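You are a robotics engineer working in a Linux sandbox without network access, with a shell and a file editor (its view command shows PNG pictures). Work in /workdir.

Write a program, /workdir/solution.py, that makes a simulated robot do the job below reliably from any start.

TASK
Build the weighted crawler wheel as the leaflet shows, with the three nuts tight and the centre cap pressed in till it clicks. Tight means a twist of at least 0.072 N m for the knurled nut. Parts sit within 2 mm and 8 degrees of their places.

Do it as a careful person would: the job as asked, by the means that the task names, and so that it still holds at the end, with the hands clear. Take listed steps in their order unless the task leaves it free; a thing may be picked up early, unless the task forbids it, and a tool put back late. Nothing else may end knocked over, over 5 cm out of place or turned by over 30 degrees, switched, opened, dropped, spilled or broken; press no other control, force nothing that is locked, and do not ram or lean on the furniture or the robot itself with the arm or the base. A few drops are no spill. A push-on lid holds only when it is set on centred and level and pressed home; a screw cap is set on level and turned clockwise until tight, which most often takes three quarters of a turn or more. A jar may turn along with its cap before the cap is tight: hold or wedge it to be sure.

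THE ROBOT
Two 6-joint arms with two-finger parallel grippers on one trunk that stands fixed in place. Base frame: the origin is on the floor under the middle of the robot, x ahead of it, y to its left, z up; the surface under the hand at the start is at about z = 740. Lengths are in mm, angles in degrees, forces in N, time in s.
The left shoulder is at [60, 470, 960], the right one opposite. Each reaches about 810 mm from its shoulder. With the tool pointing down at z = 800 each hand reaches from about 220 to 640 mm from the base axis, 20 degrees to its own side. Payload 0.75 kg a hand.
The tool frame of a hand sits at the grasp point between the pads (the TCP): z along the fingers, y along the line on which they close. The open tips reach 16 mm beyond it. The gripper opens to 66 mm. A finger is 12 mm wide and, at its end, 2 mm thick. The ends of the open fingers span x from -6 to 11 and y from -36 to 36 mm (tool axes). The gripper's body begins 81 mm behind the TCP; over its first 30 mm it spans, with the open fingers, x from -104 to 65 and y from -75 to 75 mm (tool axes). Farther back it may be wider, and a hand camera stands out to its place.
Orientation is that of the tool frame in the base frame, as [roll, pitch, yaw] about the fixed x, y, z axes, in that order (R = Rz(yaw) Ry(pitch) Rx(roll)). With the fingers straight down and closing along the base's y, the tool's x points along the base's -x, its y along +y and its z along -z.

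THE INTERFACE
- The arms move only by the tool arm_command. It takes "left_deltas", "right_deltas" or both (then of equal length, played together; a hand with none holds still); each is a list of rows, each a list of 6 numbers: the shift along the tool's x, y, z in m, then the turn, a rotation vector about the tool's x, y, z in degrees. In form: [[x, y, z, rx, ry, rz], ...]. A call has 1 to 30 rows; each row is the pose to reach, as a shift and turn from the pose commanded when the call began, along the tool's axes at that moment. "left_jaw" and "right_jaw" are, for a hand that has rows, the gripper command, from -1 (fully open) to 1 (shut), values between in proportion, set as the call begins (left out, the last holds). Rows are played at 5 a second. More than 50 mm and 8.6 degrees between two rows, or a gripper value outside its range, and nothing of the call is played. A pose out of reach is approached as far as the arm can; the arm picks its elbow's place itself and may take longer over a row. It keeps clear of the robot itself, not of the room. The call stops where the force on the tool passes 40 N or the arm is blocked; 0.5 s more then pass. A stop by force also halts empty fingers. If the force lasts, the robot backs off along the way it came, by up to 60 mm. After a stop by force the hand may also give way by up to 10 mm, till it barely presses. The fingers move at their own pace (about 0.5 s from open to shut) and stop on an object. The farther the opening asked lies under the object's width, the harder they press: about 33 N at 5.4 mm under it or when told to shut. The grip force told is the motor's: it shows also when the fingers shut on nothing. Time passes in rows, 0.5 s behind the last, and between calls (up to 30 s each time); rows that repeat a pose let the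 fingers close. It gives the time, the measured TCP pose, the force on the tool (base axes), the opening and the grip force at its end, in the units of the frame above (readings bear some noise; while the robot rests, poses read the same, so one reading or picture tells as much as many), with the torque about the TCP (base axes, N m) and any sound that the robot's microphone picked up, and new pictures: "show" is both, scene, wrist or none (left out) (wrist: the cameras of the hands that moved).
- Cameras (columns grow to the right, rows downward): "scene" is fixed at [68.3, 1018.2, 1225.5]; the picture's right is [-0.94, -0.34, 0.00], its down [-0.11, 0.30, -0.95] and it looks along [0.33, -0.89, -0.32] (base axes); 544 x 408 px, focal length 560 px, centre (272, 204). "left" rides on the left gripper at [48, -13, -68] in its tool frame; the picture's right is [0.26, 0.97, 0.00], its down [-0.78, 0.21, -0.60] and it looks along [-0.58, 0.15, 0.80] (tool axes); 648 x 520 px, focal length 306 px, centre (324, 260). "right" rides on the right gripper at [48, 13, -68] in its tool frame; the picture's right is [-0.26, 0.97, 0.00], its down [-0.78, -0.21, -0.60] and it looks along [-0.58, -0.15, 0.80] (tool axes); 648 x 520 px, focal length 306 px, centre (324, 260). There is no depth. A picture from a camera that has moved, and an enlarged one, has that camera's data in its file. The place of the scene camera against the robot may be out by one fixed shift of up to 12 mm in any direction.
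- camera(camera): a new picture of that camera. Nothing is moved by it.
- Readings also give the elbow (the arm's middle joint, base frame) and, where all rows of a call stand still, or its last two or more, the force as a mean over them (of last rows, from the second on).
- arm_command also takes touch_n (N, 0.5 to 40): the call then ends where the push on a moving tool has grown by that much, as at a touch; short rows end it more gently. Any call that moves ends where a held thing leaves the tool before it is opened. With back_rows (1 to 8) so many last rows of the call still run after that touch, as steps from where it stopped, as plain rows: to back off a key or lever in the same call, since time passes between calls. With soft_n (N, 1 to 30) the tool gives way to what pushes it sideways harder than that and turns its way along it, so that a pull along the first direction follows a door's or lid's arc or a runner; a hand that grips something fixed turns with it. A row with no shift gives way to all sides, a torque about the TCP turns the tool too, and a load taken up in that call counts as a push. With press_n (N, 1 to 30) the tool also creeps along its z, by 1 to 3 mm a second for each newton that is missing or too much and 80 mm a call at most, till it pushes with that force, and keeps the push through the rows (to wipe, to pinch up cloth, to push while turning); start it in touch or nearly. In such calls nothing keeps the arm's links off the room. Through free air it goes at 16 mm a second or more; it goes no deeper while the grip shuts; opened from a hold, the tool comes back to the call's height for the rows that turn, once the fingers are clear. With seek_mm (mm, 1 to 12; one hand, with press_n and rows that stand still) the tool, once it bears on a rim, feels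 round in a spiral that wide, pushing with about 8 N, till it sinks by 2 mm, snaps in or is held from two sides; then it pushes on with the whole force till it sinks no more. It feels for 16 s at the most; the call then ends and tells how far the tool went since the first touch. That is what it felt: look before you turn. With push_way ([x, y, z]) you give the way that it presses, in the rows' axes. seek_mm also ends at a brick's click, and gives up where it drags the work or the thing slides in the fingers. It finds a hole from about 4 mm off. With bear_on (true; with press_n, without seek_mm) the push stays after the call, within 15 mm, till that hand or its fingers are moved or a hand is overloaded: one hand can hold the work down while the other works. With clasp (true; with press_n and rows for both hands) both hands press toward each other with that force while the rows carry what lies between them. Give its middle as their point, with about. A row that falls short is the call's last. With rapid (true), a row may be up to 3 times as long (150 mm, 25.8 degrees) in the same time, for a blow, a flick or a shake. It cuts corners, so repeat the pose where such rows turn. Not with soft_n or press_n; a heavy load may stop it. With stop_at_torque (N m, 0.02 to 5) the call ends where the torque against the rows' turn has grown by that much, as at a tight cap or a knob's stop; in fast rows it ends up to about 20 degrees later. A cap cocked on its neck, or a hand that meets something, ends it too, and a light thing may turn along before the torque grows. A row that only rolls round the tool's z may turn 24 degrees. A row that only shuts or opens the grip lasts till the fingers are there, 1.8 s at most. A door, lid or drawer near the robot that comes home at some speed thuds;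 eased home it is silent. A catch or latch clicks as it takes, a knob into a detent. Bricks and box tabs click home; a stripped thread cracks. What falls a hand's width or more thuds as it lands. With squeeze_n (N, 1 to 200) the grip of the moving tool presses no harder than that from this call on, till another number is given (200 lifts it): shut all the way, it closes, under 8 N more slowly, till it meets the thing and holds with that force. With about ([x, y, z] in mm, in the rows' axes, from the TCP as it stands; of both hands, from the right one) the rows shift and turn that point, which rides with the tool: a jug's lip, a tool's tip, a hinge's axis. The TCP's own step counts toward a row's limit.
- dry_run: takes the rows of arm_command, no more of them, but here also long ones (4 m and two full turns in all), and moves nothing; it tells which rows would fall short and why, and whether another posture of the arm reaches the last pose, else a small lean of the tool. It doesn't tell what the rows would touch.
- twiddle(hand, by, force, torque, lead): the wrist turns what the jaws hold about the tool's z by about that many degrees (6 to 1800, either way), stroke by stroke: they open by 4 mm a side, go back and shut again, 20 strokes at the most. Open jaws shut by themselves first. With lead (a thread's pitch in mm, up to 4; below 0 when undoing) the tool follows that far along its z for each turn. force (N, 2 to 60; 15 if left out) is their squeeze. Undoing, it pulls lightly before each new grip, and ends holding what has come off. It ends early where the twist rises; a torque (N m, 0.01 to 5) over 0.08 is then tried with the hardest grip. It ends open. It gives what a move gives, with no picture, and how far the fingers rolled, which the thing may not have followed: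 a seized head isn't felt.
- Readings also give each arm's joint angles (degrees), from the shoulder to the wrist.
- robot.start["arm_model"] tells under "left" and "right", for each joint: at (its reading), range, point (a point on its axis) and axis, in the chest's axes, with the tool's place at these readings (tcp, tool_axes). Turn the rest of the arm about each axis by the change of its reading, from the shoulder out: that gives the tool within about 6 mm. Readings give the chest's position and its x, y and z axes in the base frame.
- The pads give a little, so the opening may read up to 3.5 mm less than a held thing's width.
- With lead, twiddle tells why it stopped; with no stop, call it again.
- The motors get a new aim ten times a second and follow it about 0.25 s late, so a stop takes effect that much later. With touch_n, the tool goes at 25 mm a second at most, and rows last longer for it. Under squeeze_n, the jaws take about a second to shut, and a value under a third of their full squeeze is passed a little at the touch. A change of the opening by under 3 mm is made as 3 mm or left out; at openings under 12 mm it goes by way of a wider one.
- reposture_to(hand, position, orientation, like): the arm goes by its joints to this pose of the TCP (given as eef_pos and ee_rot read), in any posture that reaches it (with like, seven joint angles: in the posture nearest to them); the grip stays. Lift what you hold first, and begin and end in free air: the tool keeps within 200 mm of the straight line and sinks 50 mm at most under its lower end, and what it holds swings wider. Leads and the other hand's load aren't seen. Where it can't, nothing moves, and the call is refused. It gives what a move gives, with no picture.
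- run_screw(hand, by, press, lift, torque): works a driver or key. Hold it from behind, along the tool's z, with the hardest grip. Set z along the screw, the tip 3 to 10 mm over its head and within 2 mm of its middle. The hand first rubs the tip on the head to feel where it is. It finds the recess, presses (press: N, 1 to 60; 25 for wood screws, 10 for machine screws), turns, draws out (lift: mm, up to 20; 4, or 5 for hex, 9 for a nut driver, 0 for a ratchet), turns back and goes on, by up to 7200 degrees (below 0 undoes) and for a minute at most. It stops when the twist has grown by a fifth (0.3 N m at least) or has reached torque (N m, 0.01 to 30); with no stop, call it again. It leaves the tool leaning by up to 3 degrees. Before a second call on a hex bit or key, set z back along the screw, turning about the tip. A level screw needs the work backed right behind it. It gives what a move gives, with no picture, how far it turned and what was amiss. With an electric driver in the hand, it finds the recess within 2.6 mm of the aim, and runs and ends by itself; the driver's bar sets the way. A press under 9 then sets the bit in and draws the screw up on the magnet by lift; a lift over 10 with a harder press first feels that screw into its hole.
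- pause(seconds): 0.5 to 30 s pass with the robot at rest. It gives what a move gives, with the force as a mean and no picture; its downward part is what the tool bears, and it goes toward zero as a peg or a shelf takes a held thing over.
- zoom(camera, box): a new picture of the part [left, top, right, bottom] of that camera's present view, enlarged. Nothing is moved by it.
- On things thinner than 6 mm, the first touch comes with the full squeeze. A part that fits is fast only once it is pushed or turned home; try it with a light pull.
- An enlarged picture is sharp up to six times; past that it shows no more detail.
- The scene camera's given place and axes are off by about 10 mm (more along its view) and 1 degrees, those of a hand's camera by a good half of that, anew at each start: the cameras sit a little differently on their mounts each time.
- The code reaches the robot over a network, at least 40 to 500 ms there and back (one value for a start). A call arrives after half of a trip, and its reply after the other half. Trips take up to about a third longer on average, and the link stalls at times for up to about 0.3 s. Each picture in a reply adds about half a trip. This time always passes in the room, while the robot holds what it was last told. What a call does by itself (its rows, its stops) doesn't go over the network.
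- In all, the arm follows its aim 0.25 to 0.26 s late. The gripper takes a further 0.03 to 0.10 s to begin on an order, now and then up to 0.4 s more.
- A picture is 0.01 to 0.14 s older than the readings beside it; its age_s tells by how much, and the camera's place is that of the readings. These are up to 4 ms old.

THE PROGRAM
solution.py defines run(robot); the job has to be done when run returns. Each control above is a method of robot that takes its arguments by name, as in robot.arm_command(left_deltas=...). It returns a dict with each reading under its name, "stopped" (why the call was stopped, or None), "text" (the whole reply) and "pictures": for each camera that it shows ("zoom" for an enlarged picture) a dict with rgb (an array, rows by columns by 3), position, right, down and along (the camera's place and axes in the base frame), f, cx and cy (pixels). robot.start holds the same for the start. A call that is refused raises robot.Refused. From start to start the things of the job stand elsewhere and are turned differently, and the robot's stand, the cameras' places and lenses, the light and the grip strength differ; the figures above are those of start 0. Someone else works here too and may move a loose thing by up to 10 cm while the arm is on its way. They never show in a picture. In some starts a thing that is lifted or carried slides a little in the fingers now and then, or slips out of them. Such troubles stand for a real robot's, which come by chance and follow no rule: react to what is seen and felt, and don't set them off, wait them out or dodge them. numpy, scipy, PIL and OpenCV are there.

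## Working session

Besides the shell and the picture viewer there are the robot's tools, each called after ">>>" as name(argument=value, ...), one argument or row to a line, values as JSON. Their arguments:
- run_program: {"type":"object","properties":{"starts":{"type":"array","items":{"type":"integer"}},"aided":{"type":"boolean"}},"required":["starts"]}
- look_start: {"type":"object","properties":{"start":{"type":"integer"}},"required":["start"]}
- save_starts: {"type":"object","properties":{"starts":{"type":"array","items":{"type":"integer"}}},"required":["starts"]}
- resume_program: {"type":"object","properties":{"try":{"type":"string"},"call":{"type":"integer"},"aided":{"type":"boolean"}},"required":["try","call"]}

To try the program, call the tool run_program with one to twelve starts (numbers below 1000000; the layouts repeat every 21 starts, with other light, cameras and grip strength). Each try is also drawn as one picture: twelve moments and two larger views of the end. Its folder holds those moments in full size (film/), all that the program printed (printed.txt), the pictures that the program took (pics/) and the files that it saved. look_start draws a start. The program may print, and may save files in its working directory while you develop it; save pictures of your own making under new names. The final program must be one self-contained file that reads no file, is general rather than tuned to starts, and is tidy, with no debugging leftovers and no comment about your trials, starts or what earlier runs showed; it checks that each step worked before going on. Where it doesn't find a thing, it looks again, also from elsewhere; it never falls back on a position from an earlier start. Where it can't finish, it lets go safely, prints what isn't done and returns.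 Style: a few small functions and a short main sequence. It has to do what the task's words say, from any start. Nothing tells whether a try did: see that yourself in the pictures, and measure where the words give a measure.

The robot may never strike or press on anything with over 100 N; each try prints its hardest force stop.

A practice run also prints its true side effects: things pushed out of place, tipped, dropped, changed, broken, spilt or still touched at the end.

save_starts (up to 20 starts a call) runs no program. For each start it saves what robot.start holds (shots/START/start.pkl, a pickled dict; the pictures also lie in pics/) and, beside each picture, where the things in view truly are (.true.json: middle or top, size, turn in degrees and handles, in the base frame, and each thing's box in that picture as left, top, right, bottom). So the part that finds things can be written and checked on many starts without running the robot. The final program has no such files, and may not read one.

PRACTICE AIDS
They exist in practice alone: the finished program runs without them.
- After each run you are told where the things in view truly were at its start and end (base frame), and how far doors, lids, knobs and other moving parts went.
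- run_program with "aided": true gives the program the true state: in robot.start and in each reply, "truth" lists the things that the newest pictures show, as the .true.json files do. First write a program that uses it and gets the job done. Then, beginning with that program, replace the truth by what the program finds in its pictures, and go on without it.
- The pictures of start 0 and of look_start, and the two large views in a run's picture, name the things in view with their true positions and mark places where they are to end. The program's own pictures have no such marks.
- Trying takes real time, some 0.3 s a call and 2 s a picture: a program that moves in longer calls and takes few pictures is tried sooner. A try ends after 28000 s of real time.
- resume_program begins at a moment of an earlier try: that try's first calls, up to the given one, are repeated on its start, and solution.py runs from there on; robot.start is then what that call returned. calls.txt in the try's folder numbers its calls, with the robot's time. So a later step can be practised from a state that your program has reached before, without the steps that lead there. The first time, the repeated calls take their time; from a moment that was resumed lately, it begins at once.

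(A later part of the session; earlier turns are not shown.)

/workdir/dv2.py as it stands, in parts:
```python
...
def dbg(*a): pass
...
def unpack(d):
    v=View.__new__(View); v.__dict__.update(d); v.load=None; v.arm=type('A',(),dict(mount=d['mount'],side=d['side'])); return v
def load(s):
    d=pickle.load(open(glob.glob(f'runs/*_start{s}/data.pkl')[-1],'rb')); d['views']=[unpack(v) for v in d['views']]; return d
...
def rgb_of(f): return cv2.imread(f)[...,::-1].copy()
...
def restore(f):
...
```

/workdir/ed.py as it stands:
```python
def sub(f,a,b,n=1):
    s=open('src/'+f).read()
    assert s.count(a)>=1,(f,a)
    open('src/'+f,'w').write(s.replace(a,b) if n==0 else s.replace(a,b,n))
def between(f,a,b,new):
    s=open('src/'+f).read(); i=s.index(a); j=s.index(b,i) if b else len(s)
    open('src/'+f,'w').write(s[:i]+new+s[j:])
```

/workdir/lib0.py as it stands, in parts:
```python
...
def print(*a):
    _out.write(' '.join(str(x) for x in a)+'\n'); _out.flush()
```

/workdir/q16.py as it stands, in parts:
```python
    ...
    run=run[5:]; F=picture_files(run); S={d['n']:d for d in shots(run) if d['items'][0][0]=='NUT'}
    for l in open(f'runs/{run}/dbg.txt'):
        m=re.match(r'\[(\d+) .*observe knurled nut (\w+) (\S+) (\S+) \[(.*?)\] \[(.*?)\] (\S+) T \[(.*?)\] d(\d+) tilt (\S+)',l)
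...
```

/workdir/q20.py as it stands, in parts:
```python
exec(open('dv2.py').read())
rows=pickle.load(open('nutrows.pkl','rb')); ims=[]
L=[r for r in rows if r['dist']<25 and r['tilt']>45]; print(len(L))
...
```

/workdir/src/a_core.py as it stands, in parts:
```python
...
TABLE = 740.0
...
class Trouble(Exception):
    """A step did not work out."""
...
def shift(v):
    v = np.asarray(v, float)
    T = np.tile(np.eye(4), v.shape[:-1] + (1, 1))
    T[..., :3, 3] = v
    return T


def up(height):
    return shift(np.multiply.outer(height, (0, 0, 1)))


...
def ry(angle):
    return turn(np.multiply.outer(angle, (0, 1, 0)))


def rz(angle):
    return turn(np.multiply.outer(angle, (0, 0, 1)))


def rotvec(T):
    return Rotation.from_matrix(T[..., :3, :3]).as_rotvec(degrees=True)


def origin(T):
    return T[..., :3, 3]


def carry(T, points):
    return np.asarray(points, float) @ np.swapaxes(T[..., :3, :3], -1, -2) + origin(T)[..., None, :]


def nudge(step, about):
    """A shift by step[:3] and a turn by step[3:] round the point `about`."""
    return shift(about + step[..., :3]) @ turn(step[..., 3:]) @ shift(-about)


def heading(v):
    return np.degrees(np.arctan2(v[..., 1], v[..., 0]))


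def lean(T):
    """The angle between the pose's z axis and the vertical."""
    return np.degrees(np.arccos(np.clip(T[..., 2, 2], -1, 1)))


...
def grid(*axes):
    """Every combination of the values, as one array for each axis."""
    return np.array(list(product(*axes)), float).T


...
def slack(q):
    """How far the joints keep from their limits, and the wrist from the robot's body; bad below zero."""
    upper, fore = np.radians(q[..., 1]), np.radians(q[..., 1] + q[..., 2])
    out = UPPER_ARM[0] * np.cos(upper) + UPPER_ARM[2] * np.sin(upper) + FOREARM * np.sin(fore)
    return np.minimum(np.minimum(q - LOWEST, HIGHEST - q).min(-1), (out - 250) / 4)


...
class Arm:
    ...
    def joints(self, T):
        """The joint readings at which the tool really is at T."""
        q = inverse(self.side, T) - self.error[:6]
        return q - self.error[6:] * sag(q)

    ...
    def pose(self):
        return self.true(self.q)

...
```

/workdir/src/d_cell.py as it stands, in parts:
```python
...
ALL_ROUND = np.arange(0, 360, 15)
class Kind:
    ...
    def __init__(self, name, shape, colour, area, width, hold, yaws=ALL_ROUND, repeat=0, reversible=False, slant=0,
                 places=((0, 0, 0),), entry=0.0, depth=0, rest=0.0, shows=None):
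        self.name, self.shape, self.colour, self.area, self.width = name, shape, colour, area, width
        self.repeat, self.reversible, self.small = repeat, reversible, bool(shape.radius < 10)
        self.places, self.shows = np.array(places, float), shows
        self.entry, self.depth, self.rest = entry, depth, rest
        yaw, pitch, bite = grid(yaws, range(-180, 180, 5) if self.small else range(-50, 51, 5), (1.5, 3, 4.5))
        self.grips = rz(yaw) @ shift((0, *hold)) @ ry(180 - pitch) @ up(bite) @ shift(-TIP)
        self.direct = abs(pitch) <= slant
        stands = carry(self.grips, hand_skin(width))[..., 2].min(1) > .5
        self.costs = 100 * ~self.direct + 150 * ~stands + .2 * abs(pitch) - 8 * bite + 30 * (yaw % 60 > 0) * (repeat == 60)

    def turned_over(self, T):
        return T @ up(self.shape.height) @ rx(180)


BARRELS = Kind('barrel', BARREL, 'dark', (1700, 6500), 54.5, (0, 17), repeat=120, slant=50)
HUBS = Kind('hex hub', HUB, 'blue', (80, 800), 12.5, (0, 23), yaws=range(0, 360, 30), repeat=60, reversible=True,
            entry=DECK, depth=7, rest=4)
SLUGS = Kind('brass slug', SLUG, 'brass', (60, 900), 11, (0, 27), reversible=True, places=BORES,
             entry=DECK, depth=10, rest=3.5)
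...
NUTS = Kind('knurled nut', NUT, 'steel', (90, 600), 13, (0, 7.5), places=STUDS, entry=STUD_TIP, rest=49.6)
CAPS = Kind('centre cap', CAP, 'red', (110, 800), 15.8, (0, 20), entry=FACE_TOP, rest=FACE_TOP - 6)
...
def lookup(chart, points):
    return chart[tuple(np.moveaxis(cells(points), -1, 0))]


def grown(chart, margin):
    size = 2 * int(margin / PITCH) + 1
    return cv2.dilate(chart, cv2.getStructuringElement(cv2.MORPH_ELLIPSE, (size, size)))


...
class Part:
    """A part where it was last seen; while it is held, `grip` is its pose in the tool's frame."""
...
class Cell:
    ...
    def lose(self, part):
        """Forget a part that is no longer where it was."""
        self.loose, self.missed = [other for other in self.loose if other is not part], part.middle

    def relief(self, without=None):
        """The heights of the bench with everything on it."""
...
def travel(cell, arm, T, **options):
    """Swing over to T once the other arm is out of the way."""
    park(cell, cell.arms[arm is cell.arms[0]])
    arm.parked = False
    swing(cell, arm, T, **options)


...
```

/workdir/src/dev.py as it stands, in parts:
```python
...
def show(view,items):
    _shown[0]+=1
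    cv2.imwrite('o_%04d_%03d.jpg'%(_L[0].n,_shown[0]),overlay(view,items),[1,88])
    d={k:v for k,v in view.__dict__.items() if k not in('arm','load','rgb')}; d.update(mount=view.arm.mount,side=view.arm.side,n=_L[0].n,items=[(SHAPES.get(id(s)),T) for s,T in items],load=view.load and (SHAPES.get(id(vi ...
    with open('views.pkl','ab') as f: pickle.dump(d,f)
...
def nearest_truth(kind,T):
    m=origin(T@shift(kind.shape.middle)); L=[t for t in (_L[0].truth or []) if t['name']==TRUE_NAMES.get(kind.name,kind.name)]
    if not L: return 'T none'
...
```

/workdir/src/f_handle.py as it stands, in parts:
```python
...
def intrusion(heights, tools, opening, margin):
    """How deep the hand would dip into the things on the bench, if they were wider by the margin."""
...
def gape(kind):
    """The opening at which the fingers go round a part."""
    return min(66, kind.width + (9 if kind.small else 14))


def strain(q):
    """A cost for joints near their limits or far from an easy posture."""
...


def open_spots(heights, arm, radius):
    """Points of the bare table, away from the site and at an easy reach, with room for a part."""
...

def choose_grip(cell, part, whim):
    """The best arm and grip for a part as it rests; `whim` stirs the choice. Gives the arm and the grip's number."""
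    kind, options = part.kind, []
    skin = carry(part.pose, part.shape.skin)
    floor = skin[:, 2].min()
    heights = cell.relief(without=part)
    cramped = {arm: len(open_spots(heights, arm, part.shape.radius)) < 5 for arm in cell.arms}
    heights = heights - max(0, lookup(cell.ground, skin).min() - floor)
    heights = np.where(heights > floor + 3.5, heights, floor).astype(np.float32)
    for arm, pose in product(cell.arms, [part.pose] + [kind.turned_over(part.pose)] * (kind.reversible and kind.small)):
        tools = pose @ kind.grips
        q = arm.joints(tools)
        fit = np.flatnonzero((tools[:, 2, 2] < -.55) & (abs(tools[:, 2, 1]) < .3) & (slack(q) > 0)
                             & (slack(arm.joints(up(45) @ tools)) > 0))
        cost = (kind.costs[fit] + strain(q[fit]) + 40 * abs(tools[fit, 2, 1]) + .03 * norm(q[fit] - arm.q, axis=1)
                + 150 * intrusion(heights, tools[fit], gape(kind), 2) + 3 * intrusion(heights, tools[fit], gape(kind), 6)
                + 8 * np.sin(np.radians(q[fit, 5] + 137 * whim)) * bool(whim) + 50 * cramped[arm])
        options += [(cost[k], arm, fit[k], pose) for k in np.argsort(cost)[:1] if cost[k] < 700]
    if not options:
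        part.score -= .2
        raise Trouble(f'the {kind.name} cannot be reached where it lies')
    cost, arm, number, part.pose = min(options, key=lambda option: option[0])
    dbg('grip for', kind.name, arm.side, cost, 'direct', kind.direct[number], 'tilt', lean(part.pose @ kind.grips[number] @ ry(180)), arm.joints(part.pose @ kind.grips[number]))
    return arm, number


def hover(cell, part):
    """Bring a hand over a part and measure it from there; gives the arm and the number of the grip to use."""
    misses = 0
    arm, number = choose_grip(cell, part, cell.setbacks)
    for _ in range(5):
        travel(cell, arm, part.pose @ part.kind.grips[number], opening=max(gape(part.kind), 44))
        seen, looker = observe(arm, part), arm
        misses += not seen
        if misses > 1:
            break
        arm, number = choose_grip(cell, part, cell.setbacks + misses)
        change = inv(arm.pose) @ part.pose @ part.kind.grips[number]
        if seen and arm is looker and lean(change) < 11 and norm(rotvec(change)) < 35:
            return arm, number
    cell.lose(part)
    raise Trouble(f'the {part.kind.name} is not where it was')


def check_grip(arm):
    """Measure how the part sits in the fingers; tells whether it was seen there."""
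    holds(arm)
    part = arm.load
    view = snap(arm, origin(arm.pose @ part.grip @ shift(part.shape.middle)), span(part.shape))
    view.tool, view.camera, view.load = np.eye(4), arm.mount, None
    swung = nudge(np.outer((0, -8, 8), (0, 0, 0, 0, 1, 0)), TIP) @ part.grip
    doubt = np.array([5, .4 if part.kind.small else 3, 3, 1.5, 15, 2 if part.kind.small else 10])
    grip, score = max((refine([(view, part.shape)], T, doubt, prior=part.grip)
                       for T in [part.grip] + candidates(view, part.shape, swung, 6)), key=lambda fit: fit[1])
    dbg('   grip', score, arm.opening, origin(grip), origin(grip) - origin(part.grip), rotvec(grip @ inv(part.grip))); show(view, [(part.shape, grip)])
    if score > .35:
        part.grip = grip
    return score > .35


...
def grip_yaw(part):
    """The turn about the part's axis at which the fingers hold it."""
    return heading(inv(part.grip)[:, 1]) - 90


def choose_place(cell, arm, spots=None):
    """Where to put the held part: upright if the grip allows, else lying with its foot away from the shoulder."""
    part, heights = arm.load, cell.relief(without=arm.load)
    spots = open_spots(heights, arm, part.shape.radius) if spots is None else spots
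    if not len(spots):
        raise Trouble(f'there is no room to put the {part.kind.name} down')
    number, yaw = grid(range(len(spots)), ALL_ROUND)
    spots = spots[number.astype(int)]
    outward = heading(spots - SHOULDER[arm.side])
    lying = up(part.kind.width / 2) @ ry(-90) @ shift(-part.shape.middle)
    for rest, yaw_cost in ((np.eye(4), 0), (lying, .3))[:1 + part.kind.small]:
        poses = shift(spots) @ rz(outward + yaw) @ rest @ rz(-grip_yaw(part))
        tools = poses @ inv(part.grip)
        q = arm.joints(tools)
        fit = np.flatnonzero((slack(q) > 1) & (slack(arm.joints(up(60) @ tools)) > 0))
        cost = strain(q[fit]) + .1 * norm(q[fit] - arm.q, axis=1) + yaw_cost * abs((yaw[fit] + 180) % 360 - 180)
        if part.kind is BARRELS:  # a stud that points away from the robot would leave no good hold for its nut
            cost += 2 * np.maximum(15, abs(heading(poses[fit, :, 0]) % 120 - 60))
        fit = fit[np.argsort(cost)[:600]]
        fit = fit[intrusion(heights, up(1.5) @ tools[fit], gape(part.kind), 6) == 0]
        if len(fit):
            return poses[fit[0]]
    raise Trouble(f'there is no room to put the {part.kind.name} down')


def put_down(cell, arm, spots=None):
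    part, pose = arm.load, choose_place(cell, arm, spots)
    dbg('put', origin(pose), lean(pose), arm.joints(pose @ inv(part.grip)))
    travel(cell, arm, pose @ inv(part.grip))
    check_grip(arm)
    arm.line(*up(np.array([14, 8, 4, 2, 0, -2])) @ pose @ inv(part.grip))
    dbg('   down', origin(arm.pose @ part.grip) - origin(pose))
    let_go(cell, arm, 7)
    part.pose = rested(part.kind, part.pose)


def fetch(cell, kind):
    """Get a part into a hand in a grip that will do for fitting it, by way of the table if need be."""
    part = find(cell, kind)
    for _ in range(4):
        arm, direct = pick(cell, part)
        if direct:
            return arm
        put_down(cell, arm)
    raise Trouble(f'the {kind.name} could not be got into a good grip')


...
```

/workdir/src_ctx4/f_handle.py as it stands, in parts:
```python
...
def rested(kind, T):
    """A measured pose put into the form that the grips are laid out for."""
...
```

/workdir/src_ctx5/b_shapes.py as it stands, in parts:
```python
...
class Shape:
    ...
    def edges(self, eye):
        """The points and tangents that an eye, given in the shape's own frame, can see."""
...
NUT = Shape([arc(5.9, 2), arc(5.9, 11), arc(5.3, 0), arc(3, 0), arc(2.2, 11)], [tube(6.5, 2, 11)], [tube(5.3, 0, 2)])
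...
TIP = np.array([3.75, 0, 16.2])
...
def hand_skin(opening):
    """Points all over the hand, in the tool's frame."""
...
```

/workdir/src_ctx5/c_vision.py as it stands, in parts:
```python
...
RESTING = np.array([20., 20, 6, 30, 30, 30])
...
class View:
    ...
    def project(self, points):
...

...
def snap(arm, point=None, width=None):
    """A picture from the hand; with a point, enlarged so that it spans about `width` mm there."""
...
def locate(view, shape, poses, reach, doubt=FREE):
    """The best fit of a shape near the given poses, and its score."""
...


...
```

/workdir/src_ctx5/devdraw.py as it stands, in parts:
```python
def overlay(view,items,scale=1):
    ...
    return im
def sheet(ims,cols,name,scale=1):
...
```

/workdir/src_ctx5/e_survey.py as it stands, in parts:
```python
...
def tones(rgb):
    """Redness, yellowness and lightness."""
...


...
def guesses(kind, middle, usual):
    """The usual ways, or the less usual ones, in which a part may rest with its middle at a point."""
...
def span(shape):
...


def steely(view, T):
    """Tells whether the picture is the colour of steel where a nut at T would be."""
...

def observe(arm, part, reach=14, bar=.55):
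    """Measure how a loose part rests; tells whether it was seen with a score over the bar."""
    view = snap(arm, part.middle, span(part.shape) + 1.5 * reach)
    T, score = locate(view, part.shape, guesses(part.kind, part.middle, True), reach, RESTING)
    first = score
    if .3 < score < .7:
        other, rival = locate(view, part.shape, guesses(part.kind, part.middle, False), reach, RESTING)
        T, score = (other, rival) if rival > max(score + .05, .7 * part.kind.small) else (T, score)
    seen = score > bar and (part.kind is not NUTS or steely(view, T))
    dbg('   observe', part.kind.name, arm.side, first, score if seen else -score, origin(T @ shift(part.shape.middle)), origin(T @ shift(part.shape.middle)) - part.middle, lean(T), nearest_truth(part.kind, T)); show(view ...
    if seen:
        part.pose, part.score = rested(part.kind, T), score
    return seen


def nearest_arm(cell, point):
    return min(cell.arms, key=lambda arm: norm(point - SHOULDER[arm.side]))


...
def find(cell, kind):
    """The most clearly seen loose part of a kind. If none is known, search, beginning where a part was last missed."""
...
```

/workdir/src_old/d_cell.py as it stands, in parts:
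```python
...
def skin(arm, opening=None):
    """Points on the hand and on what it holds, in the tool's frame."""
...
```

View /workdir/v/a.png

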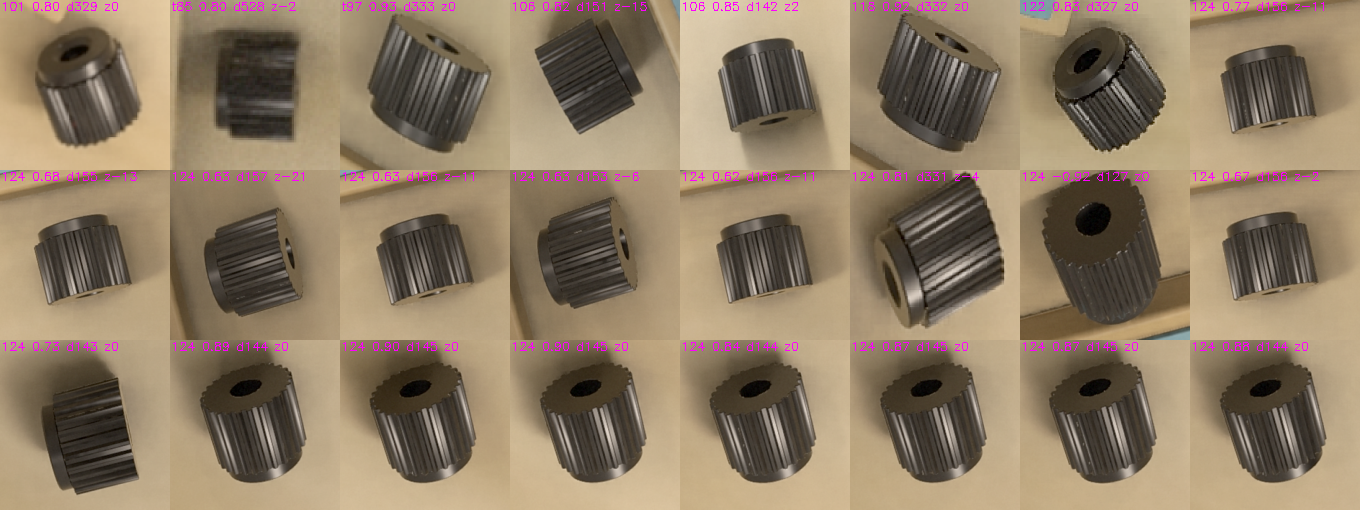

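```bash
cd /workdir && cat > q17.py <<'E'
exec(open('dv2.py').read())
import sys,re
rows=pickle.load(open('nutrows.pkl','rb'))
YAW={}
for run in {r['run'] for r in rows}:
    for l in open(f'runs/{run}/dbg.txt'):
        m=re.match(r'\[(\d+) .*observe knurled nut .* yaw (\S+)',l)
        if m: YAW[run,int(m[1])]=float(m[2])
WOOD={}
def wood(r):
    if r['run'] not in WOOD: WOOD[r['run']]={a.side:a.wood for a in restore(f"runs/{r['run']}/ck_*_s2.txt").arms}
    return WOOD[r['run']][r['d']['side']]
def filt(view,point,mode,w):
    k=2*int(2.5/2*view.f/norm(point-origin(view.camera)))+1
    op=cv2.morphologyEx(view.rgb,cv2.MORPH_OPEN,cv2.getStructuringElement(cv2.MORPH_ELLIPSE,(k,k)))
    rgb=np.float32(view.rgb)+8; ch=rgb[...,0]-np.exp(w[0]+w[1]-.3)*rgb[...,2]
    if mode=='open': view.rgb=op
    if mode=='chroma': view.rgb=np.dstack([np.clip(2*ch+70,0,255)]*3)
    if mode=='mix': view.rgb=np.dstack([np.clip(2*ch+70,0,255)]*2+[op.mean(2)])
    if mode=='mix2': view.rgb=np.dstack([np.clip(3*ch+100,0,355),op.mean(2)*.5,view.rgb.mean(2)*.3])
    if mode=='blur':
        view.rgb=np.dstack([np.clip(2*ch+70,0,255)]*2+[view.rgb.mean(2)*.4])
for mode in sys.argv[1:]:
    R=[];ims=[]
    for r in rows:
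        if r['dist']>=25 and abs(r['old'])<.62: continue
        if r['dist']<25 and r['tilt']<45 and r['n']%3: continue
        v=unpack(r['d']); v.rgb=rgb_of(r['f']); mid=r['prev'].copy(); mid[2]=np.clip(mid[2],744,762)
        filt(v,mid,mode,wood(r))
        T,s=locate(v,NUT,guesses(NUTS,mid,True),14,RESTING); m=origin(T@shift(NUT.middle))
        R.append((r['dist']<25,r['tilt'],s,m[2]-r['truth'][2],lean(T)-r['tilt'],(heading(T[:,2])-YAW[r['run'],r['n']]+180)%360-180))
        if r['dist']<25 and r['tilt']>45: 
            u=v.project(m[None])[0].astype(int); h=int(14*v.f/norm(m-origin(v.camera))); v.rgb=np.uint8(np.clip(v.rgb,0,255)); im=np.pad(overlay(v,[(NUT,T)]),((h,h),(h,h),(0,0)))[u[1]:u[1]+2*h,u[0]:u[0]+2*h]
            im=cv2.resize(im,(130,130),interpolation=cv2.INTER_AREA); cv2.putText(im,'%s %.2f %d %d'%(r['run'][-3:],s,m[2]-r['truth'][2],R[-1][-1]),(1,10),0,.36,(255,0,255)); ims.append(im)
    R=np.array(R)
    for name,k in (('lying',(R[:,0]>0)&(R[:,1]>45)),('standing',(R[:,0]>0)&(R[:,1]<45))):
        print(mode,name,k.sum(),'score',np.percentile(R[k,2],[0,5,25,50]),'|dz|',np.percentile(abs(R[k,3]),[50,75,90,100]),'|dlean|',np.percentile(abs(R[k,4]),[50,90,100]))
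        if name=='lying': print('   ',R[k,5].round().astype(int))
    print(mode,'false',(R[:,0]==0).sum(),np.sort(R[R[:,0]==0,2])[-8:])
    sheet(ims[:70],10,'v/a.png')
E
timeout 550 python q17.py plain open chroma mix blur
```

```text
Traceback (most recent call last):
  File "/workdir/q17.py", line 29, in <module>
    filt(v,mid,mode,wood(r))
                    ~~~~^^^
  File "/workdir/q17.py", line 11, in wood
    if r['run'] not in WOOD: WOOD[r['run']]={a.side:a.wood for a in restore(f"runs/{r['run']}/ck_*_s2.txt").arms}
                                                    ^^^^^^
AttributeError: 'Arm' object has no attribute 'wood'
```

```bash
cd /workdir && python - <<'E'
s=open('q17.py').read()
s=s.replace("""    if r['run'] not in WOOD: WOOD[r['run']]={a.side:a.wood for a in restore(f"runs/{r['run']}/ck_*_s2.txt").arms}
    return WOOD[r['run']][r['d']['side']]""","""    if r['run'] not in WOOD: WOOD[r['run']]={a.side:getattr(a,'wood',None) for a in restore(f"runs/{r['run']}/ck_*_s2.txt").arms}
    w=WOOD[r['run']][r['d']['side']]
    if w is None:
        flat=tones(rgb_of(r['f'])).reshape(-1,3)[::7]; light=flat[flat[:,2]>np.percentile(flat[:,2],90)-.5]; warmth=light[:,0]+light[:,1]
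        w=np.median(light[abs(warmth-np.percentile(warmth,88))<.1],0)
    return w""")
open('q17.py','w').write(s)
E
timeout 570 python q17.py plain open chroma mix blur
```

```text
plain lying 48 score [0.56 0.62 0.73 0.85] |dz| [ 0.57  2.05  5.72 11.43] |dlean| [0.47 3.61 5.22]
    [ -91   90   89  -90  -90   84   88   89   90  -90  -90  -90  -91   90    0   90    0   87 -173   86    7  172 -173   90 -180  177   90   90   90   90 -180   88   89   90   90   90   90   90   90
   91   90   90   90   89   91   90   90   90]
plain standing 33 score [0.54 0.7  0.83 0.87] |dz| [0.74 1.49 2.91 5.53] |dlean| [ 2.27  9.39 16.81]
plain false 67 [0.68 0.7  0.71 0.71 0.72 0.72 0.73 0.76]
open lying 48 score [0.61 0.68 0.75 0.78] |dz| [ 0.28  1.69  3.43 10.89] |dlean| [ 0.64  3.53 13.3 ]
    [ 88  90  87 -91 -90  92  90  89  90 -91 -90 -90  87  90  90  90  90  90   0  88  90  90  90 -90  90  90 180  89  89  90  90  90  89  90  90  90  90  90  91  91  90  91  90  90  90  90  90  91]
open standing 33 score [0.59 0.65 0.74 0.8 ] |dz| [ 0.74  2.63  4.74 10.24] |dlean| [ 7.15  9.88 93.05]
open false 67 [0.63 0.64 0.67 0.68 0.69 0.71 0.73 0.74]
chroma lying 48 score [0.53 0.63 0.69 0.71] |dz| [ 2.59  4.    8.81 13.05] |dlean| [1.43 5.36 8.84]
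    [ 90  90  88 -92 -90  84  90  90  90 -92 -90 -89  89  89  90  90  90  90  -6  89  90  89  90 -91  90  89 -90  90  90  90 180  90  90  90  89  90  90  91  90  90   0  90   0  89  90  90  90  91]
chroma standing 33 score [0.46 0.55 0.63 0.7 ] |dz| [ 2.82  5.44  8.82 11.89] |dlean| [ 6.2  14.8  90.18]
chroma false 67 [0.66 0.67 0.69 0.71 0.73 0.75 0.77 0.78]
mix lying 48 score [0.63 0.69 0.78 0.81] |dz| [0.79 2.11 3.17 4.46] |dlean| [0.68 3.2  8.38]
    [ 89  90  88 -91 -90  86  90  89  90 -91 -90 -89  87  90  90  90  90  90  90  88  91  90  90  90  90  88  91  90  90  91  91  90  89  90  89  90  89  90  90  90  90  91  90  89  90  90  90  90]
mix standing 33 score [0.55 0.64 0.78 0.83] |dz| [1.09 3.11 3.95 5.53] |dlean| [ 5.76  9.9  88.19]
mix false 67 [0.66 0.67 0.67 0.69 0.7  0.74 0.75 0.75]
blur lying 48 score [0.53 0.55 0.67 0.71] |dz| [ 1.83  3.56  6.53 10.58] |dlean| [0.98 4.72 8.9 ]
    [  90   90   88  -92  -90  -98   87   90   90  -92  -90  -89   86   90    5   90   90   90 -176   89   90   89   90   90   90   89  -90   90   90   90 -174   90   90   90   89   90   90   91   90
   91    0   91   90   89   90   90   90   91]
blur standing 33 score [0.53 0.66 0.77 0.82] |dz| [ 1.59  3.26  4.93 16.88] |dlean| [ 5.45 10.79 13.54]
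blur false 67 [0.66 0.67 0.69 0.71 0.71 0.75 0.76 0.77]
```

```bash
cd /workdir && cat > q21.py <<'E'
exec(open('dv2.py').read())
rows=pickle.load(open('nutrows.pkl','rb')); R=[]
for r in rows:
    if r['dist']>=25 or r['tilt']>45: continue
    v=unpack(r['d']); v.rgb=rgb_of(r['f']); mid=r['prev'].copy(); mid[2]=np.clip(mid[2],744,762)
    g=guesses(NUTS,mid,True)[:1]
    T,s=locate(v,NUT,g,14,RESTING); U,t=locate(v,NUT,NUTS.turned_over(g),14,RESTING)
    R.append((s,t,s-t,norm(mid-origin(v.camera))))
R=np.array(R); print(len(R),np.percentile(R,[0,2,5,25,50,100],axis=0)); print(R[np.argsort(R[:,2])[:8]])
E
python q21.py
```

```text
94 [[  0.43   0.33  -0.1  125.68]
 [  0.57   0.36   0.07 134.4 ]
 [  0.7    0.44   0.21 136.9 ]
 [  0.81   0.48   0.3  150.52]
 [  0.85   0.5    0.34 337.25]
 [  0.95   0.62   0.49 426.15]]
[[  0.43   0.53  -0.1  328.04]
 [  0.54   0.49   0.05 321.63]
 [  0.57   0.49   0.08 150.17]
 [  0.66   0.46   0.2  143.76]
 [  0.67   0.47   0.2  138.81]
 [  0.73   0.52   0.21 135.25]
 [  0.84   0.62   0.22 356.01]
 [  0.73   0.51   0.22 320.72]]
```

```bash
cd /workdir && python - <<'E'
exec(open('ed.py').read())
sub('d_cell.py',"""        stands = carry(self.grips, hand_skin(width))[..., 2].min(1) > .5
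""","""        skin = hand_skin(width)
        stands = (carry(self.grips, skin)[..., 2] > np.where(skin[:, 2] < -45, 7, .5)).all(1)
""")
between('f_handle.py','def choose_place','def put_down','''def choose_place(cell, arm, spots=None):
    """Where to put the held part: upright if the grip allows, else lying so that a slanted grip can stand it up next."""
    part, heights = arm.load, cell.relief(without=arm.load)
    spots = open_spots(heights, arm, part.shape.radius) if spots is None else spots
    number, yaw, spin = grid(range(len(spots)), ALL_ROUND, (0, 180)).reshape(3, -1)
    places = shift(spots[number.astype(int)]) @ rz(yaw)
    lying = up(part.kind.width / 2) @ ry(-90) @ shift(-part.shape.middle)
    for rest in (np.eye(4), lying)[:1 + part.kind.small]:
        poses = places @ rest @ rz(spin - grip_yaw(part))
        tools = [poses @ inv(part.grip)]
        if rest is lying:
            tools.append(places @ up(5) @ ry(135) @ shift(-TIP))
        cost = .1 * norm(arm.joints(tools[0]) - arm.q, axis=1) + sum(strain(arm.joints(T)) for T in tools)
        if part.kind is BARRELS:  # a stud that points away from the robot would leave no good hold for its nut
            cost += 3 * abs(heading(poses[:, :, 0]) % 120 - 62)
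        fit = np.flatnonzero(np.all([slack(arm.joints(up(h) @ T)) > 1 for T in tools for h in (0, 60)], 0))
        fit = fit[np.argsort(cost[fit])[:600]]
        fit = fit[sum(intrusion(heights, up(1.5) @ T[fit], gape(part.kind), 6) for T in tools) == 0]
        if len(fit):
            return poses[fit[0]]
    raise Trouble(f'there is no room to put the {part.kind.name} down')


''')
E
cat > q14.py <<'E'
exec(open('dv2.py').read())
import sys,collections
rng=np.random.default_rng(int(sys.argv[1])); tally=collections.Counter(); t0=time.time()
def play(c,p,log):
    for k in range(5):
        arm,n=choose_grip(c,p,0); tool=p.pose@p.kind.grips[n]; hit=intrusion(c.relief(without=p),tool[None],gape(p.kind),2)[0]
        log.append('%s t%.0f c%.0f s%.0f i%.0f'%(arm.side[0],lean(tool@ry(180)),p.kind.costs[n],slack(arm.joints(tool)),hit))
        if p.kind.direct[n]: return k+1
        arm.q=arm.joints(tool); p.grip=inv(p.kind.grips[n])@nudge(rng.normal(0,1,6)*(0,0,.7,0,1.5,0),p.shape.middle); arm.load=p
        try: pose=choose_place(c,arm)
        finally: arm.load=None
        arm.q=arm.joints(pose@inv(p.grip)); log.append('-> %s lean %.0f'%(origin(pose)[:2].round(),lean(pose)))
        p.pose=rested(p.kind,shift(rng.normal(0,1.5,3)*(1,1,.5))@pose@rz(0))
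    return 9
for ck in sorted(glob.glob('runs/030_*/ck_*_s3.txt')):
    c=restore(ck); parts=[p for p in c.loose if not (lean(p.pose)<20) or not p.kind.small]
    for p in parts:
        log=[]; keep=p.pose; m=p.middle
        try: k=play(c,p,log)
        except Trouble as e: k=str(e)[:12]
        p.pose=keep; tally[p.kind.name,k]+=1
        if k not in(1,2,3): print(ck[9:17],p.kind.name,m.round(),k,log)
    if len(sys.argv)>2:
      for trial in range(int(sys.argv[2])):
        kind=[HUBS,SLUGS,NUTS,CAPS][trial%4]; h=c.relief()
        while True:
            m=np.array([rng.uniform(240,640),rng.uniform(-480,480),0]); 
            if lookup(grown(h,22),m)<748 and lookup(grown(h,22),m)==-lookup(grown(-h,22),m): break
        over=kind in(NUTS,CAPS) and rng.random()<.3
        m[2]=lookup(h,m)+(kind.shape.height if over else kind.width)/2
        p=Part(kind,rested(kind,shift(m)@rz(rng.uniform(0,360))@ry(180 if over else 90)@rz(30)@shift(-kind.shape.middle))); c.loose.append(p); log=[]
        try: k=play(c,p,log)
        except Trouble as e: k=str(e)[:12]
        c.loose.remove(p); tally['R '+kind.name,k]+=1
        if k not in(1,2,3): print('R',ck[9:17],kind.name,over,m.round(),k,log)
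print(sorted(tally.items(),key=str),time.time()-t0)
E
timeout 570 python q14.py 0 8
```

```text
R start105 knurled nut True [251. 210. 746.] there is no  ['l t20 c270 s30 i0']
R start106 centre cap True [265. 217. 751.] there is no  ['l t0 c274 s18 i0']
R start107 knurled nut True [ 485. -409.  746.] there is no  ['r t0 c262 s31 i0']
R start107 knurled nut True [346. 317. 746.] there is no  ['l t0 c262 s19 i0']
R start108 knurled nut True [ 308. -336.  746.] there is no  ['r t0 c262 s9 i0']
R start109 knurled nut True [400. 452. 746.] there is no  ['l t0 c262 s22 i0']
R start110 centre cap True [432.  47. 751.] there is no  ['l t0 c274 s8 i0']
R start113 knurled nut True [530.  61. 746.] there is no  ['l t20 c270 s9 i0']
R start113 centre cap False [591.   4. 748.] the centre c []
R start117 hex hub False [570. -64. 746.] the hex hub  []
R start117 knurled nut True [583. -41. 746.] there is no  ['r t25 c269 s0 i0']
R start118 knurled nut True [ 250. -273.  746.] there is no  ['r t20 c270 s21 i0']
R start118 centre cap True [625. 218. 758.] there is no  ['l t10 c272 s4 i1']
R start118 centre cap True [ 387. -252.  751.] there is no  ['r t0 c274 s30 i0']
R start120 centre cap True [ 354. -343.  751.] there is no  ['r t0 c274 s18 i0']
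R start122 knurled nut True [339. 392. 746.] there is no  ['l t0 c262 s11 i0']
R start122 centre cap True [325. 398. 751.] there is no  ['l t0 c274 s7 i0']
R start124 centre cap True [374. 290. 751.] there is no  ['l t0 c274 s23 i0']
R start124 knurled nut True [ 431. -454.  746.] there is no  ['r t0 c262 s27 i0']
[(('R brass slug', 2), 22), (('R brass slug', 3), 2), (('R centre cap', 'the centre c'), 1), (('R centre cap', 'there is no '), 7), (('R centre cap', 2), 11), (('R centre cap', 3), 5), (('R hex hub', 'the hex hub '), 1), (('R hex hub', 2), 20), (('R hex hub', 3), 3), (('R knurled nut', 'there is no '), 10), (('R knurled nut', 2), 7), (('R knurled nut', 3), 7), (('bead ring', 1), 12), (('brass slug', 2), 5), (('centre cap', 1), 2), (('centre cap', 2), 4), (('centre cap', 3), 6), (('hex hub', 2), 2), (('knurled nut', 2), 2), (('knurled nut', 3), 3), (('spoked face', 1), 7), (('spoked face', 2), 5), (('tyre', 1), 11), (('tyre', 2), 1)] 43.70533299446106
```

```bash
cd /workdir && python - <<'E'
exec(open('ed.py').read())
sub('d_cell.py',"""        self.grips = rz(yaw) @ shift((0, *hold)) @ ry(180 - pitch) @ up(bite) @ shift(-TIP)""","""        aims = np.where(abs(pitch[:, None]) > 100, shape.middle, (0, *hold))
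        self.grips = rz(yaw) @ shift(aims) @ ry(180 - pitch) @ up(bite) @ shift(-TIP)""")
sub('d_cell.py',"""        self.costs = 100 * ~self.direct + 150 * ~stands + .2 * abs(pitch) - 8 * bite + 30 * (yaw % 60 > 0) * (repeat == 60)""",
"""        self.costs = (100 * ~self.direct + 150 * ~stands + 250 * (abs(pitch) > 135) + .2 * abs(pitch) - 8 * bite
                      + 30 * (yaw % 60 > 0) * (repeat == 60))""")
E
ls -d runs/02[89]*; ls runs/029*/ck*s[23].txt; timeout 570 python q14.py 1 12
```

```text
runs/028_start63
runs/028_start65
runs/028_start66
runs/028_start67
runs/028_start68
runs/028_start70
runs/028_start72
runs/028_start75
runs/028_start76
runs/028_start77
runs/028_start78
runs/028_start80
runs/029_start101
runs/029_start103
runs/029_start85
runs/029_start86
runs/029_start87
runs/029_start88
runs/029_start89
runs/029_start92
runs/029_start93
runs/029_start96
runs/029_start97
runs/029_start99
runs/029_start101/ck_0108_s2.txt
runs/029_start101/ck_0158_s3.txt
runs/029_start103/ck_0100_s2.txt
runs/029_start103/ck_0140_s3.txt
runs/029_start85/ck_0101_s2.txt
runs/029_start85/ck_0141_s3.txt
runs/029_start86/ck_0099_s2.txt
runs/029_start87/ck_0102_s2.txt
runs/029_start87/ck_0168_s3.txt
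runs/029_start88/ck_0105_s2.txt
runs/029_start88/ck_0145_s3.txt
runs/029_start89/ck_0104_s2.txt
runs/029_start89/ck_0155_s3.txt
runs/029_start92/ck_0104_s2.txt
runs/029_start92/ck_0155_s3.txt
runs/029_start93/ck_0103_s2.txt
runs/029_start93/ck_0155_s3.txt
runs/029_start96/ck_0102_s2.txt
runs/029_start97/ck_0097_s2.txt
runs/029_start97/ck_0148_s3.txt
runs/029_start99/ck_0103_s2.txt
runs/029_start99/ck_0154_s3.txt
R start106 knurled nut False [ 262. -110.  746.] 9 ['r t10 c234 s3 i0', '-> [ 338. -120.] lean 90', 'r t5 c231 s30 i0', '-> [ 338. -120.] lean 90', 'r t5 c231 s30 i0', '-> [ 350. -120.] lean 90', 'r t45 c97 s29 i1', '-> [ 361. -145.] lean 90', 'r t45 c97 s27 i1', '-> [ 272. -216.] lean 0']
R start106 knurled nut False [545. 201. 754.] 4 ['l t5 c231 s7 i0', '-> [380. 186.] lean 90', 'l t15 c229 s24 i1', '-> [380. 186.] lean 90', 'l t45 c97 s7 i0', '-> [272. 120.] lean 0', 'l t0 c-36 s31 i0']
R start118 centre cap False [ 597. -247.  755.] 5 ['r t5 c233 s6 i0', '-> [474. -78.] lean 90', 'r t30 c226 s10 i0', '-> [474. -78.] lean 90', 'r t40 c74 s8 i0', '-> [486. -90.] lean 90', 'r t50 c72 s6 i0', '-> [ 272. -192.] lean 0', 'r t0 c-36 s26 i0']
start122 knurled nut [ 657. -135.  747.] 4 ['r t30 c250 s0 i0', '-> [ 456. -112.] lean 90', 'l t45 c85 s5 i0', '-> [383. 161.] lean 90', 'l t45 c85 s13 i0', '-> [272. 180.] lean 0', 'l t0 c-36 s26 i0']
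[(('R brass slug', 2), 28), (('R brass slug', 3), 8), (('R centre cap', 2), 12), (('R centre cap', 3), 23), (('R centre cap', 5), 1), (('R hex hub', 2), 31), (('R hex hub', 3), 5), (('R knurled nut', 2), 9), (('R knurled nut', 3), 25), (('R knurled nut', 4), 1), (('R knurled nut', 9), 1), (('bead ring', 1), 12), (('brass slug', 2), 5), (('centre cap', 1), 2), (('centre cap', 2), 4), (('centre cap', 3), 6), (('hex hub', 2), 2), (('knurled nut', 2), 2), (('knurled nut', 3), 2), (('knurled nut', 4), 1), (('spoked face', 1), 7), (('spoked face', 2), 5), (('tyre', 1), 11), (('tyre', 2), 1)] 73.88024234771729
```

```bash
cd /workdir && python - <<'E'
exec(open('ed.py').read())
sub('f_handle.py',"for rest in (np.eye(4), lying)[:1 + part.kind.small]:","for rest in (np.eye(4), ry(5), lying)[:1 + 2 * part.kind.small]:")
sub('f_handle.py',"""        fit = np.flatnonzero(np.all([slack(arm.joints(up(h) @ T)) > 1 for T in tools for h in (0, 60)], 0))""",
"""        fit = np.flatnonzero(np.all([slack(arm.joints(up(h) @ T)) > 1 + 5 * (rest is lying) for T in tools for h in (0, 60)], 0))""")
sub('f_handle.py',"""    part = find(cell, kind)
    for _ in range(4):""","""    part = find(cell, kind)
    for _ in range(5):""")
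between('f_handle.py','def hover','def check_grip','''def hover(cell, part):
    """Bring a hand over a part and measure it from there; gives the arm and the number of the grip to use."""
    misses = 0
    arm, number = choose_grip(cell, part, cell.setbacks)
    for look in range(6):
        travel(cell, arm, part.pose @ part.kind.grips[number], opening=max(gape(part.kind), 44))
        seen, looker = observe(arm, part), arm
        misses += not seen
        if misses > 1:
            break
        arm, number = choose_grip(cell, part, cell.setbacks + misses, .03 + .1 * look * seen)
        change = inv(arm.pose) @ part.pose @ part.kind.grips[number]
        if seen and arm is looker and lean(change) < 11 and norm(rotvec(change)) < 35:
            return arm, number
        if seen and arm is looker and look > 2:
            travel(cell, arm, part.pose @ part.kind.grips[number])
            return arm, number
    cell.lose(part)
    raise Trouble(f'the {part.kind.name} is not where it was')


''')
sub('f_handle.py','''def choose_grip(cell, part, whim):
    """The best arm and grip for a part as it rests; `whim` stirs the choice. Gives the arm and the grip's number."""''','''def choose_grip(cell, part, whim, inertia=.03):
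    """The best arm and the number of the best grip for a part as it rests.

    `whim` stirs the choice, and `inertia` is the cost of moving the joints."""''')
sub('f_handle.py','.03 * norm(q[fit] - arm.q, axis=1)','inertia * norm(q[fit] - arm.q, axis=1)')
between('e_survey.py','def observe','def nearest_arm','''def unstriped(view, point):
    """The picture with little left of a nut but its outline and its ends, since its knurls pass for edges."""
    size = 2 * int(1.25 * view.f / norm(point - origin(view.camera))) + 1
    dull = cv2.morphologyEx(view.rgb, cv2.MORPH_OPEN, cv2.getStructuringElement(cv2.MORPH_ELLIPSE, (size, size)))
    warmth = np.clip(70 + 2 * (view.rgb + 8.) @ (1, 0, -np.exp(view.arm.wood[:2].sum() - .3)), 0, 255)
    return np.dstack([warmth, warmth, dull.mean(2)])


def observe(arm, part, reach=14, bar=.55):
    """Measure how a loose part rests; tells whether it was seen with a score over the bar."""
    middle = np.maximum(part.middle, (-np.inf, -np.inf, TABLE + 3))
    view = snap(arm, middle, span(part.shape) + 1.5 * reach)
    T, score = locate(view, part.shape, guesses(part.kind, middle, True), reach, RESTING)
    first = score
    if .3 < score < .7:
        other, rival = locate(view, part.shape, guesses(part.kind, middle, False), reach, RESTING)
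        T, score = (other, rival) if rival > max(score + .05, .7 * part.kind.small) else (T, score)
    if part.kind is NUTS and score < .82 and not steely(view, T):
        score = -score
    elif part.kind is NUTS and 45 < lean(T) < 135:
        raw, view.rgb = view.rgb, unstriped(view, middle)
        T, score = locate(view, NUT, guesses(NUTS, middle, True), reach, RESTING); view.rgb = raw
    dbg('   observe', part.kind.name, arm.side, first, score if score > bar else -abs(score), origin(T @ shift(part.shape.middle)), origin(T @ shift(part.shape.middle)) - part.middle, lean(T), nearest_truth(part.kind, T)); show(view, [(part.shape, T)])
    if score > bar:
        part.pose, part.score = rested(part.kind, T), score
    return score > bar


''')
E
sed -i "s#glob.glob('runs/030_\*/ck_\*_s3.txt')#glob.glob('runs/030_*/ck_*_s3.txt')+glob.glob('runs/029_*/ck_*_s3.txt')#" q14.py
timeout 570 python q14.py 2 8
```

```text
start101 knurled nut [508. 190. 752.] the knurled  []
start101 knurled nut [502. 137. 746.] the knurled  []
start101 knurled nut [458. 184. 749.] the knurled  []
start101 knurled nut [460. 231. 747.] the knurled  []
start101 hex hub [691. 441. 756.] the hex hub  []
start103 knurled nut [474. 285. 749.] the knurled  []
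R start103 knurled nut False [606. -97. 746.] the knurled  []
start85/ knurled nut [450.  89. 746.] the knurled  []
start85/ knurled nut [451. 177. 753.] the knurled  []
start85/ knurled nut [496. 130. 751.] the knurled  []
start87/ knurled nut [602. 147. 749.] the knurled  []
start87/ knurled nut [447. 138. 752.] the knurled  []
start88/ knurled nut [499. 159. 751.] the knurled  []
start88/ knurled nut [517. 185. 750.] the knurled  []
start88/ knurled nut [496. 204. 751.] the knurled  []
start89/ knurled nut [488. 189. 745.] the knurled  []
start89/ knurled nut [489. 142. 747.] the knurled  []
start92/ knurled nut [495. 205. 752.] the knurled  []
start92/ knurled nut [496. 160. 746.] the knurled  []
start92/ knurled nut [446. 116. 747.] the knurled  []
start92/ knurled nut [453. 169. 751.] the knurled  []
start93/ knurled nut [451. 152. 751.] the knurled  []
start93/ knurled nut [502.  61. 749.] the knurled  []
start93/ knurled nut [493. 566. 738.] the knurled  []
start93/ knurled nut [481. 208. 748.] the knurled  []
start93/ knurled nut [452.  65. 752.] the knurled  []
start97/ knurled nut [499. 127. 751.] the knurled  []
start97/ knurled nut [ 607. -399.  745.] the knurled  []
start97/ knurled nut [485. 287. 748.] the knurled  []
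start99/ knurled nut [449.  93. 748.] the knurled  []
start99/ knurled nut [448. 137. 752.] the knurled  []
start99/ knurled nut [477. 238. 755.] the knurled  []
start99/ knurled nut [ 705. -246.  749.] the knurled  []
R start105 knurled nut False [582. -93. 746.] 4 ['r t30 c250 s5 i0', '-> [ 387. -105.] lean 90', 'r t15 c229 s19 i0', '-> [ 387. -105.] lean 90', 'r t45 c97 s7 i0', '-> [ 344. -228.] lean 0', 'r t0 c-36 s27 i0']
R start107 centre cap False [301. 148. 748.] 4 ['l t5 c231 s23 i0', '-> [343. 156.] lean 90', 'l t10 c230 s22 i0', '-> [367. 144.] lean 90', 'l t40 c74 s25 i0', '-> [260. 228.] lean 0', 'l t0 c-36 s17 i0']
R start109 hex hub False [606. -22. 746.] the hex hub  []
R start117 brass slug False [621. -12. 746.] the brass sl []
[(('R brass slug', 'the brass sl'), 1), (('R brass slug', 2), 40), (('R brass slug', 3), 3), (('R centre cap', 2), 21), (('R centre cap', 3), 22), (('R centre cap', 4), 1), (('R hex hub', 'the hex hub '), 1), (('R hex hub', 2), 39), (('R hex hub', 3), 4), (('R knurled nut', 'the knurled '), 1), (('R knurled nut', 2), 12), (('R knurled nut', 3), 30), (('R knurled nut', 4), 1), (('bead ring', 1), 22), (('brass slug', 1), 1), (('brass slug', 2), 16), (('centre cap', 1), 4), (('centre cap', 2), 8), (('centre cap', 3), 14), (('hex hub', 'the hex hub '), 1), (('hex hub', 2), 6), (('knurled nut', 'the knurled '), 31), (('knurled nut', 1), 1), (('knurled nut', 2), 14), (('knurled nut', 3), 25), (('spoked face', 1), 11), (('spoked face', 2), 11), (('tyre', 1), 20), (('tyre', 2), 2)] 127.52686381340027
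```

```bash
cd /workdir && cat > q22.py <<'E'
import re,glob,collections,sys,numpy as np
np.set_printoptions(precision=2,suppress=True,linewidth=200)
D=collections.defaultdict(list)
for f in sorted(glob.glob(f'runs/{sys.argv[1]}_*/dbg.txt')):
    cur=[]
    for l in open(f):
        m=re.match(r'\[(\d+) .*   sits ([a-z ]+) (\S+) (\S+) (\S+) (\S+) T',l)
        if m: cur.append((float(m[3]),float(m[4]))); name=m[2]
        if re.match(r'\[.*   tight',l): cur=[]
        m=re.match(r'\[(\d+) .*SITS ([a-z ]+) (\w+)',l)
        if m:
            D[m[2]].append(cur[0])
            if len(cur)>1 or m[3]!='True': print(f[9:17],m[1],m[2],m[3],cur)
            cur=[]
for k,v in D.items():
    v=np.array(v); print(k,len(v),'score',np.percentile(v[:,0],[0,10,50]),'miss',np.percentile(v[:,1],[50,90,100]))
E
python q22.py 030; grep -hE '^\[' runs/030_*/dbg.txt | grep -E 'click|heard' | cut -c1-150 | head -30
```

```text
hex hub 12 score [0.76 0.77 0.82] miss [0.29 0.43 0.46]
brass slug 68 score [0.75 0.83 0.91] miss [0.34 0.5  0.66]
spoked face 10 score [0.79 0.81 0.84] miss [0.06 0.09 0.1 ]
tyre 10 score [0.58 0.58 0.64] miss [0.69 1.08 1.11]
bead ring 10 score [0.68 0.79 0.85] miss [0.1  0.28 0.33]
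knurled nut 24 score [0.67 0.74 0.86] miss [0.34 0.72 0.98]
centre cap 4 score [0.95 0.95 0.96] miss [0.39 0.74 0.81]
[753 1965s c59]    click 6 [-5.9, -10.0, 9.9] [324.56  19.57 776.67]
[754 1967s c59]    # arm_command None ['heard: snap']
[754 1967s c59]    click 10 [-1.5, -2.2, 13.2] [324.16  19.66 775.26]
[799 2002s c58]    # arm_command None ['heard: snap']
[799 2002s c58]    click 6 [4.6, 7.2, 8.2] [351.7   15.8  774.93]
[769 1866s c57]    click 6 [0.0, -0.3, 9.8] [331.36  14.32 775.35]
[770 1868s c57]    # arm_command None ['heard: snap']
[770 1868s c57]    click 10 [1.9, -2.6, 16.2] [330.83  15.07 774.54]
[762 1730s c54]    # arm_command None ['heard: snap']
[762 1730s c54]    click 6 [-3.2, -7.9, 8.5] [341.72   3.02 774.89]
```

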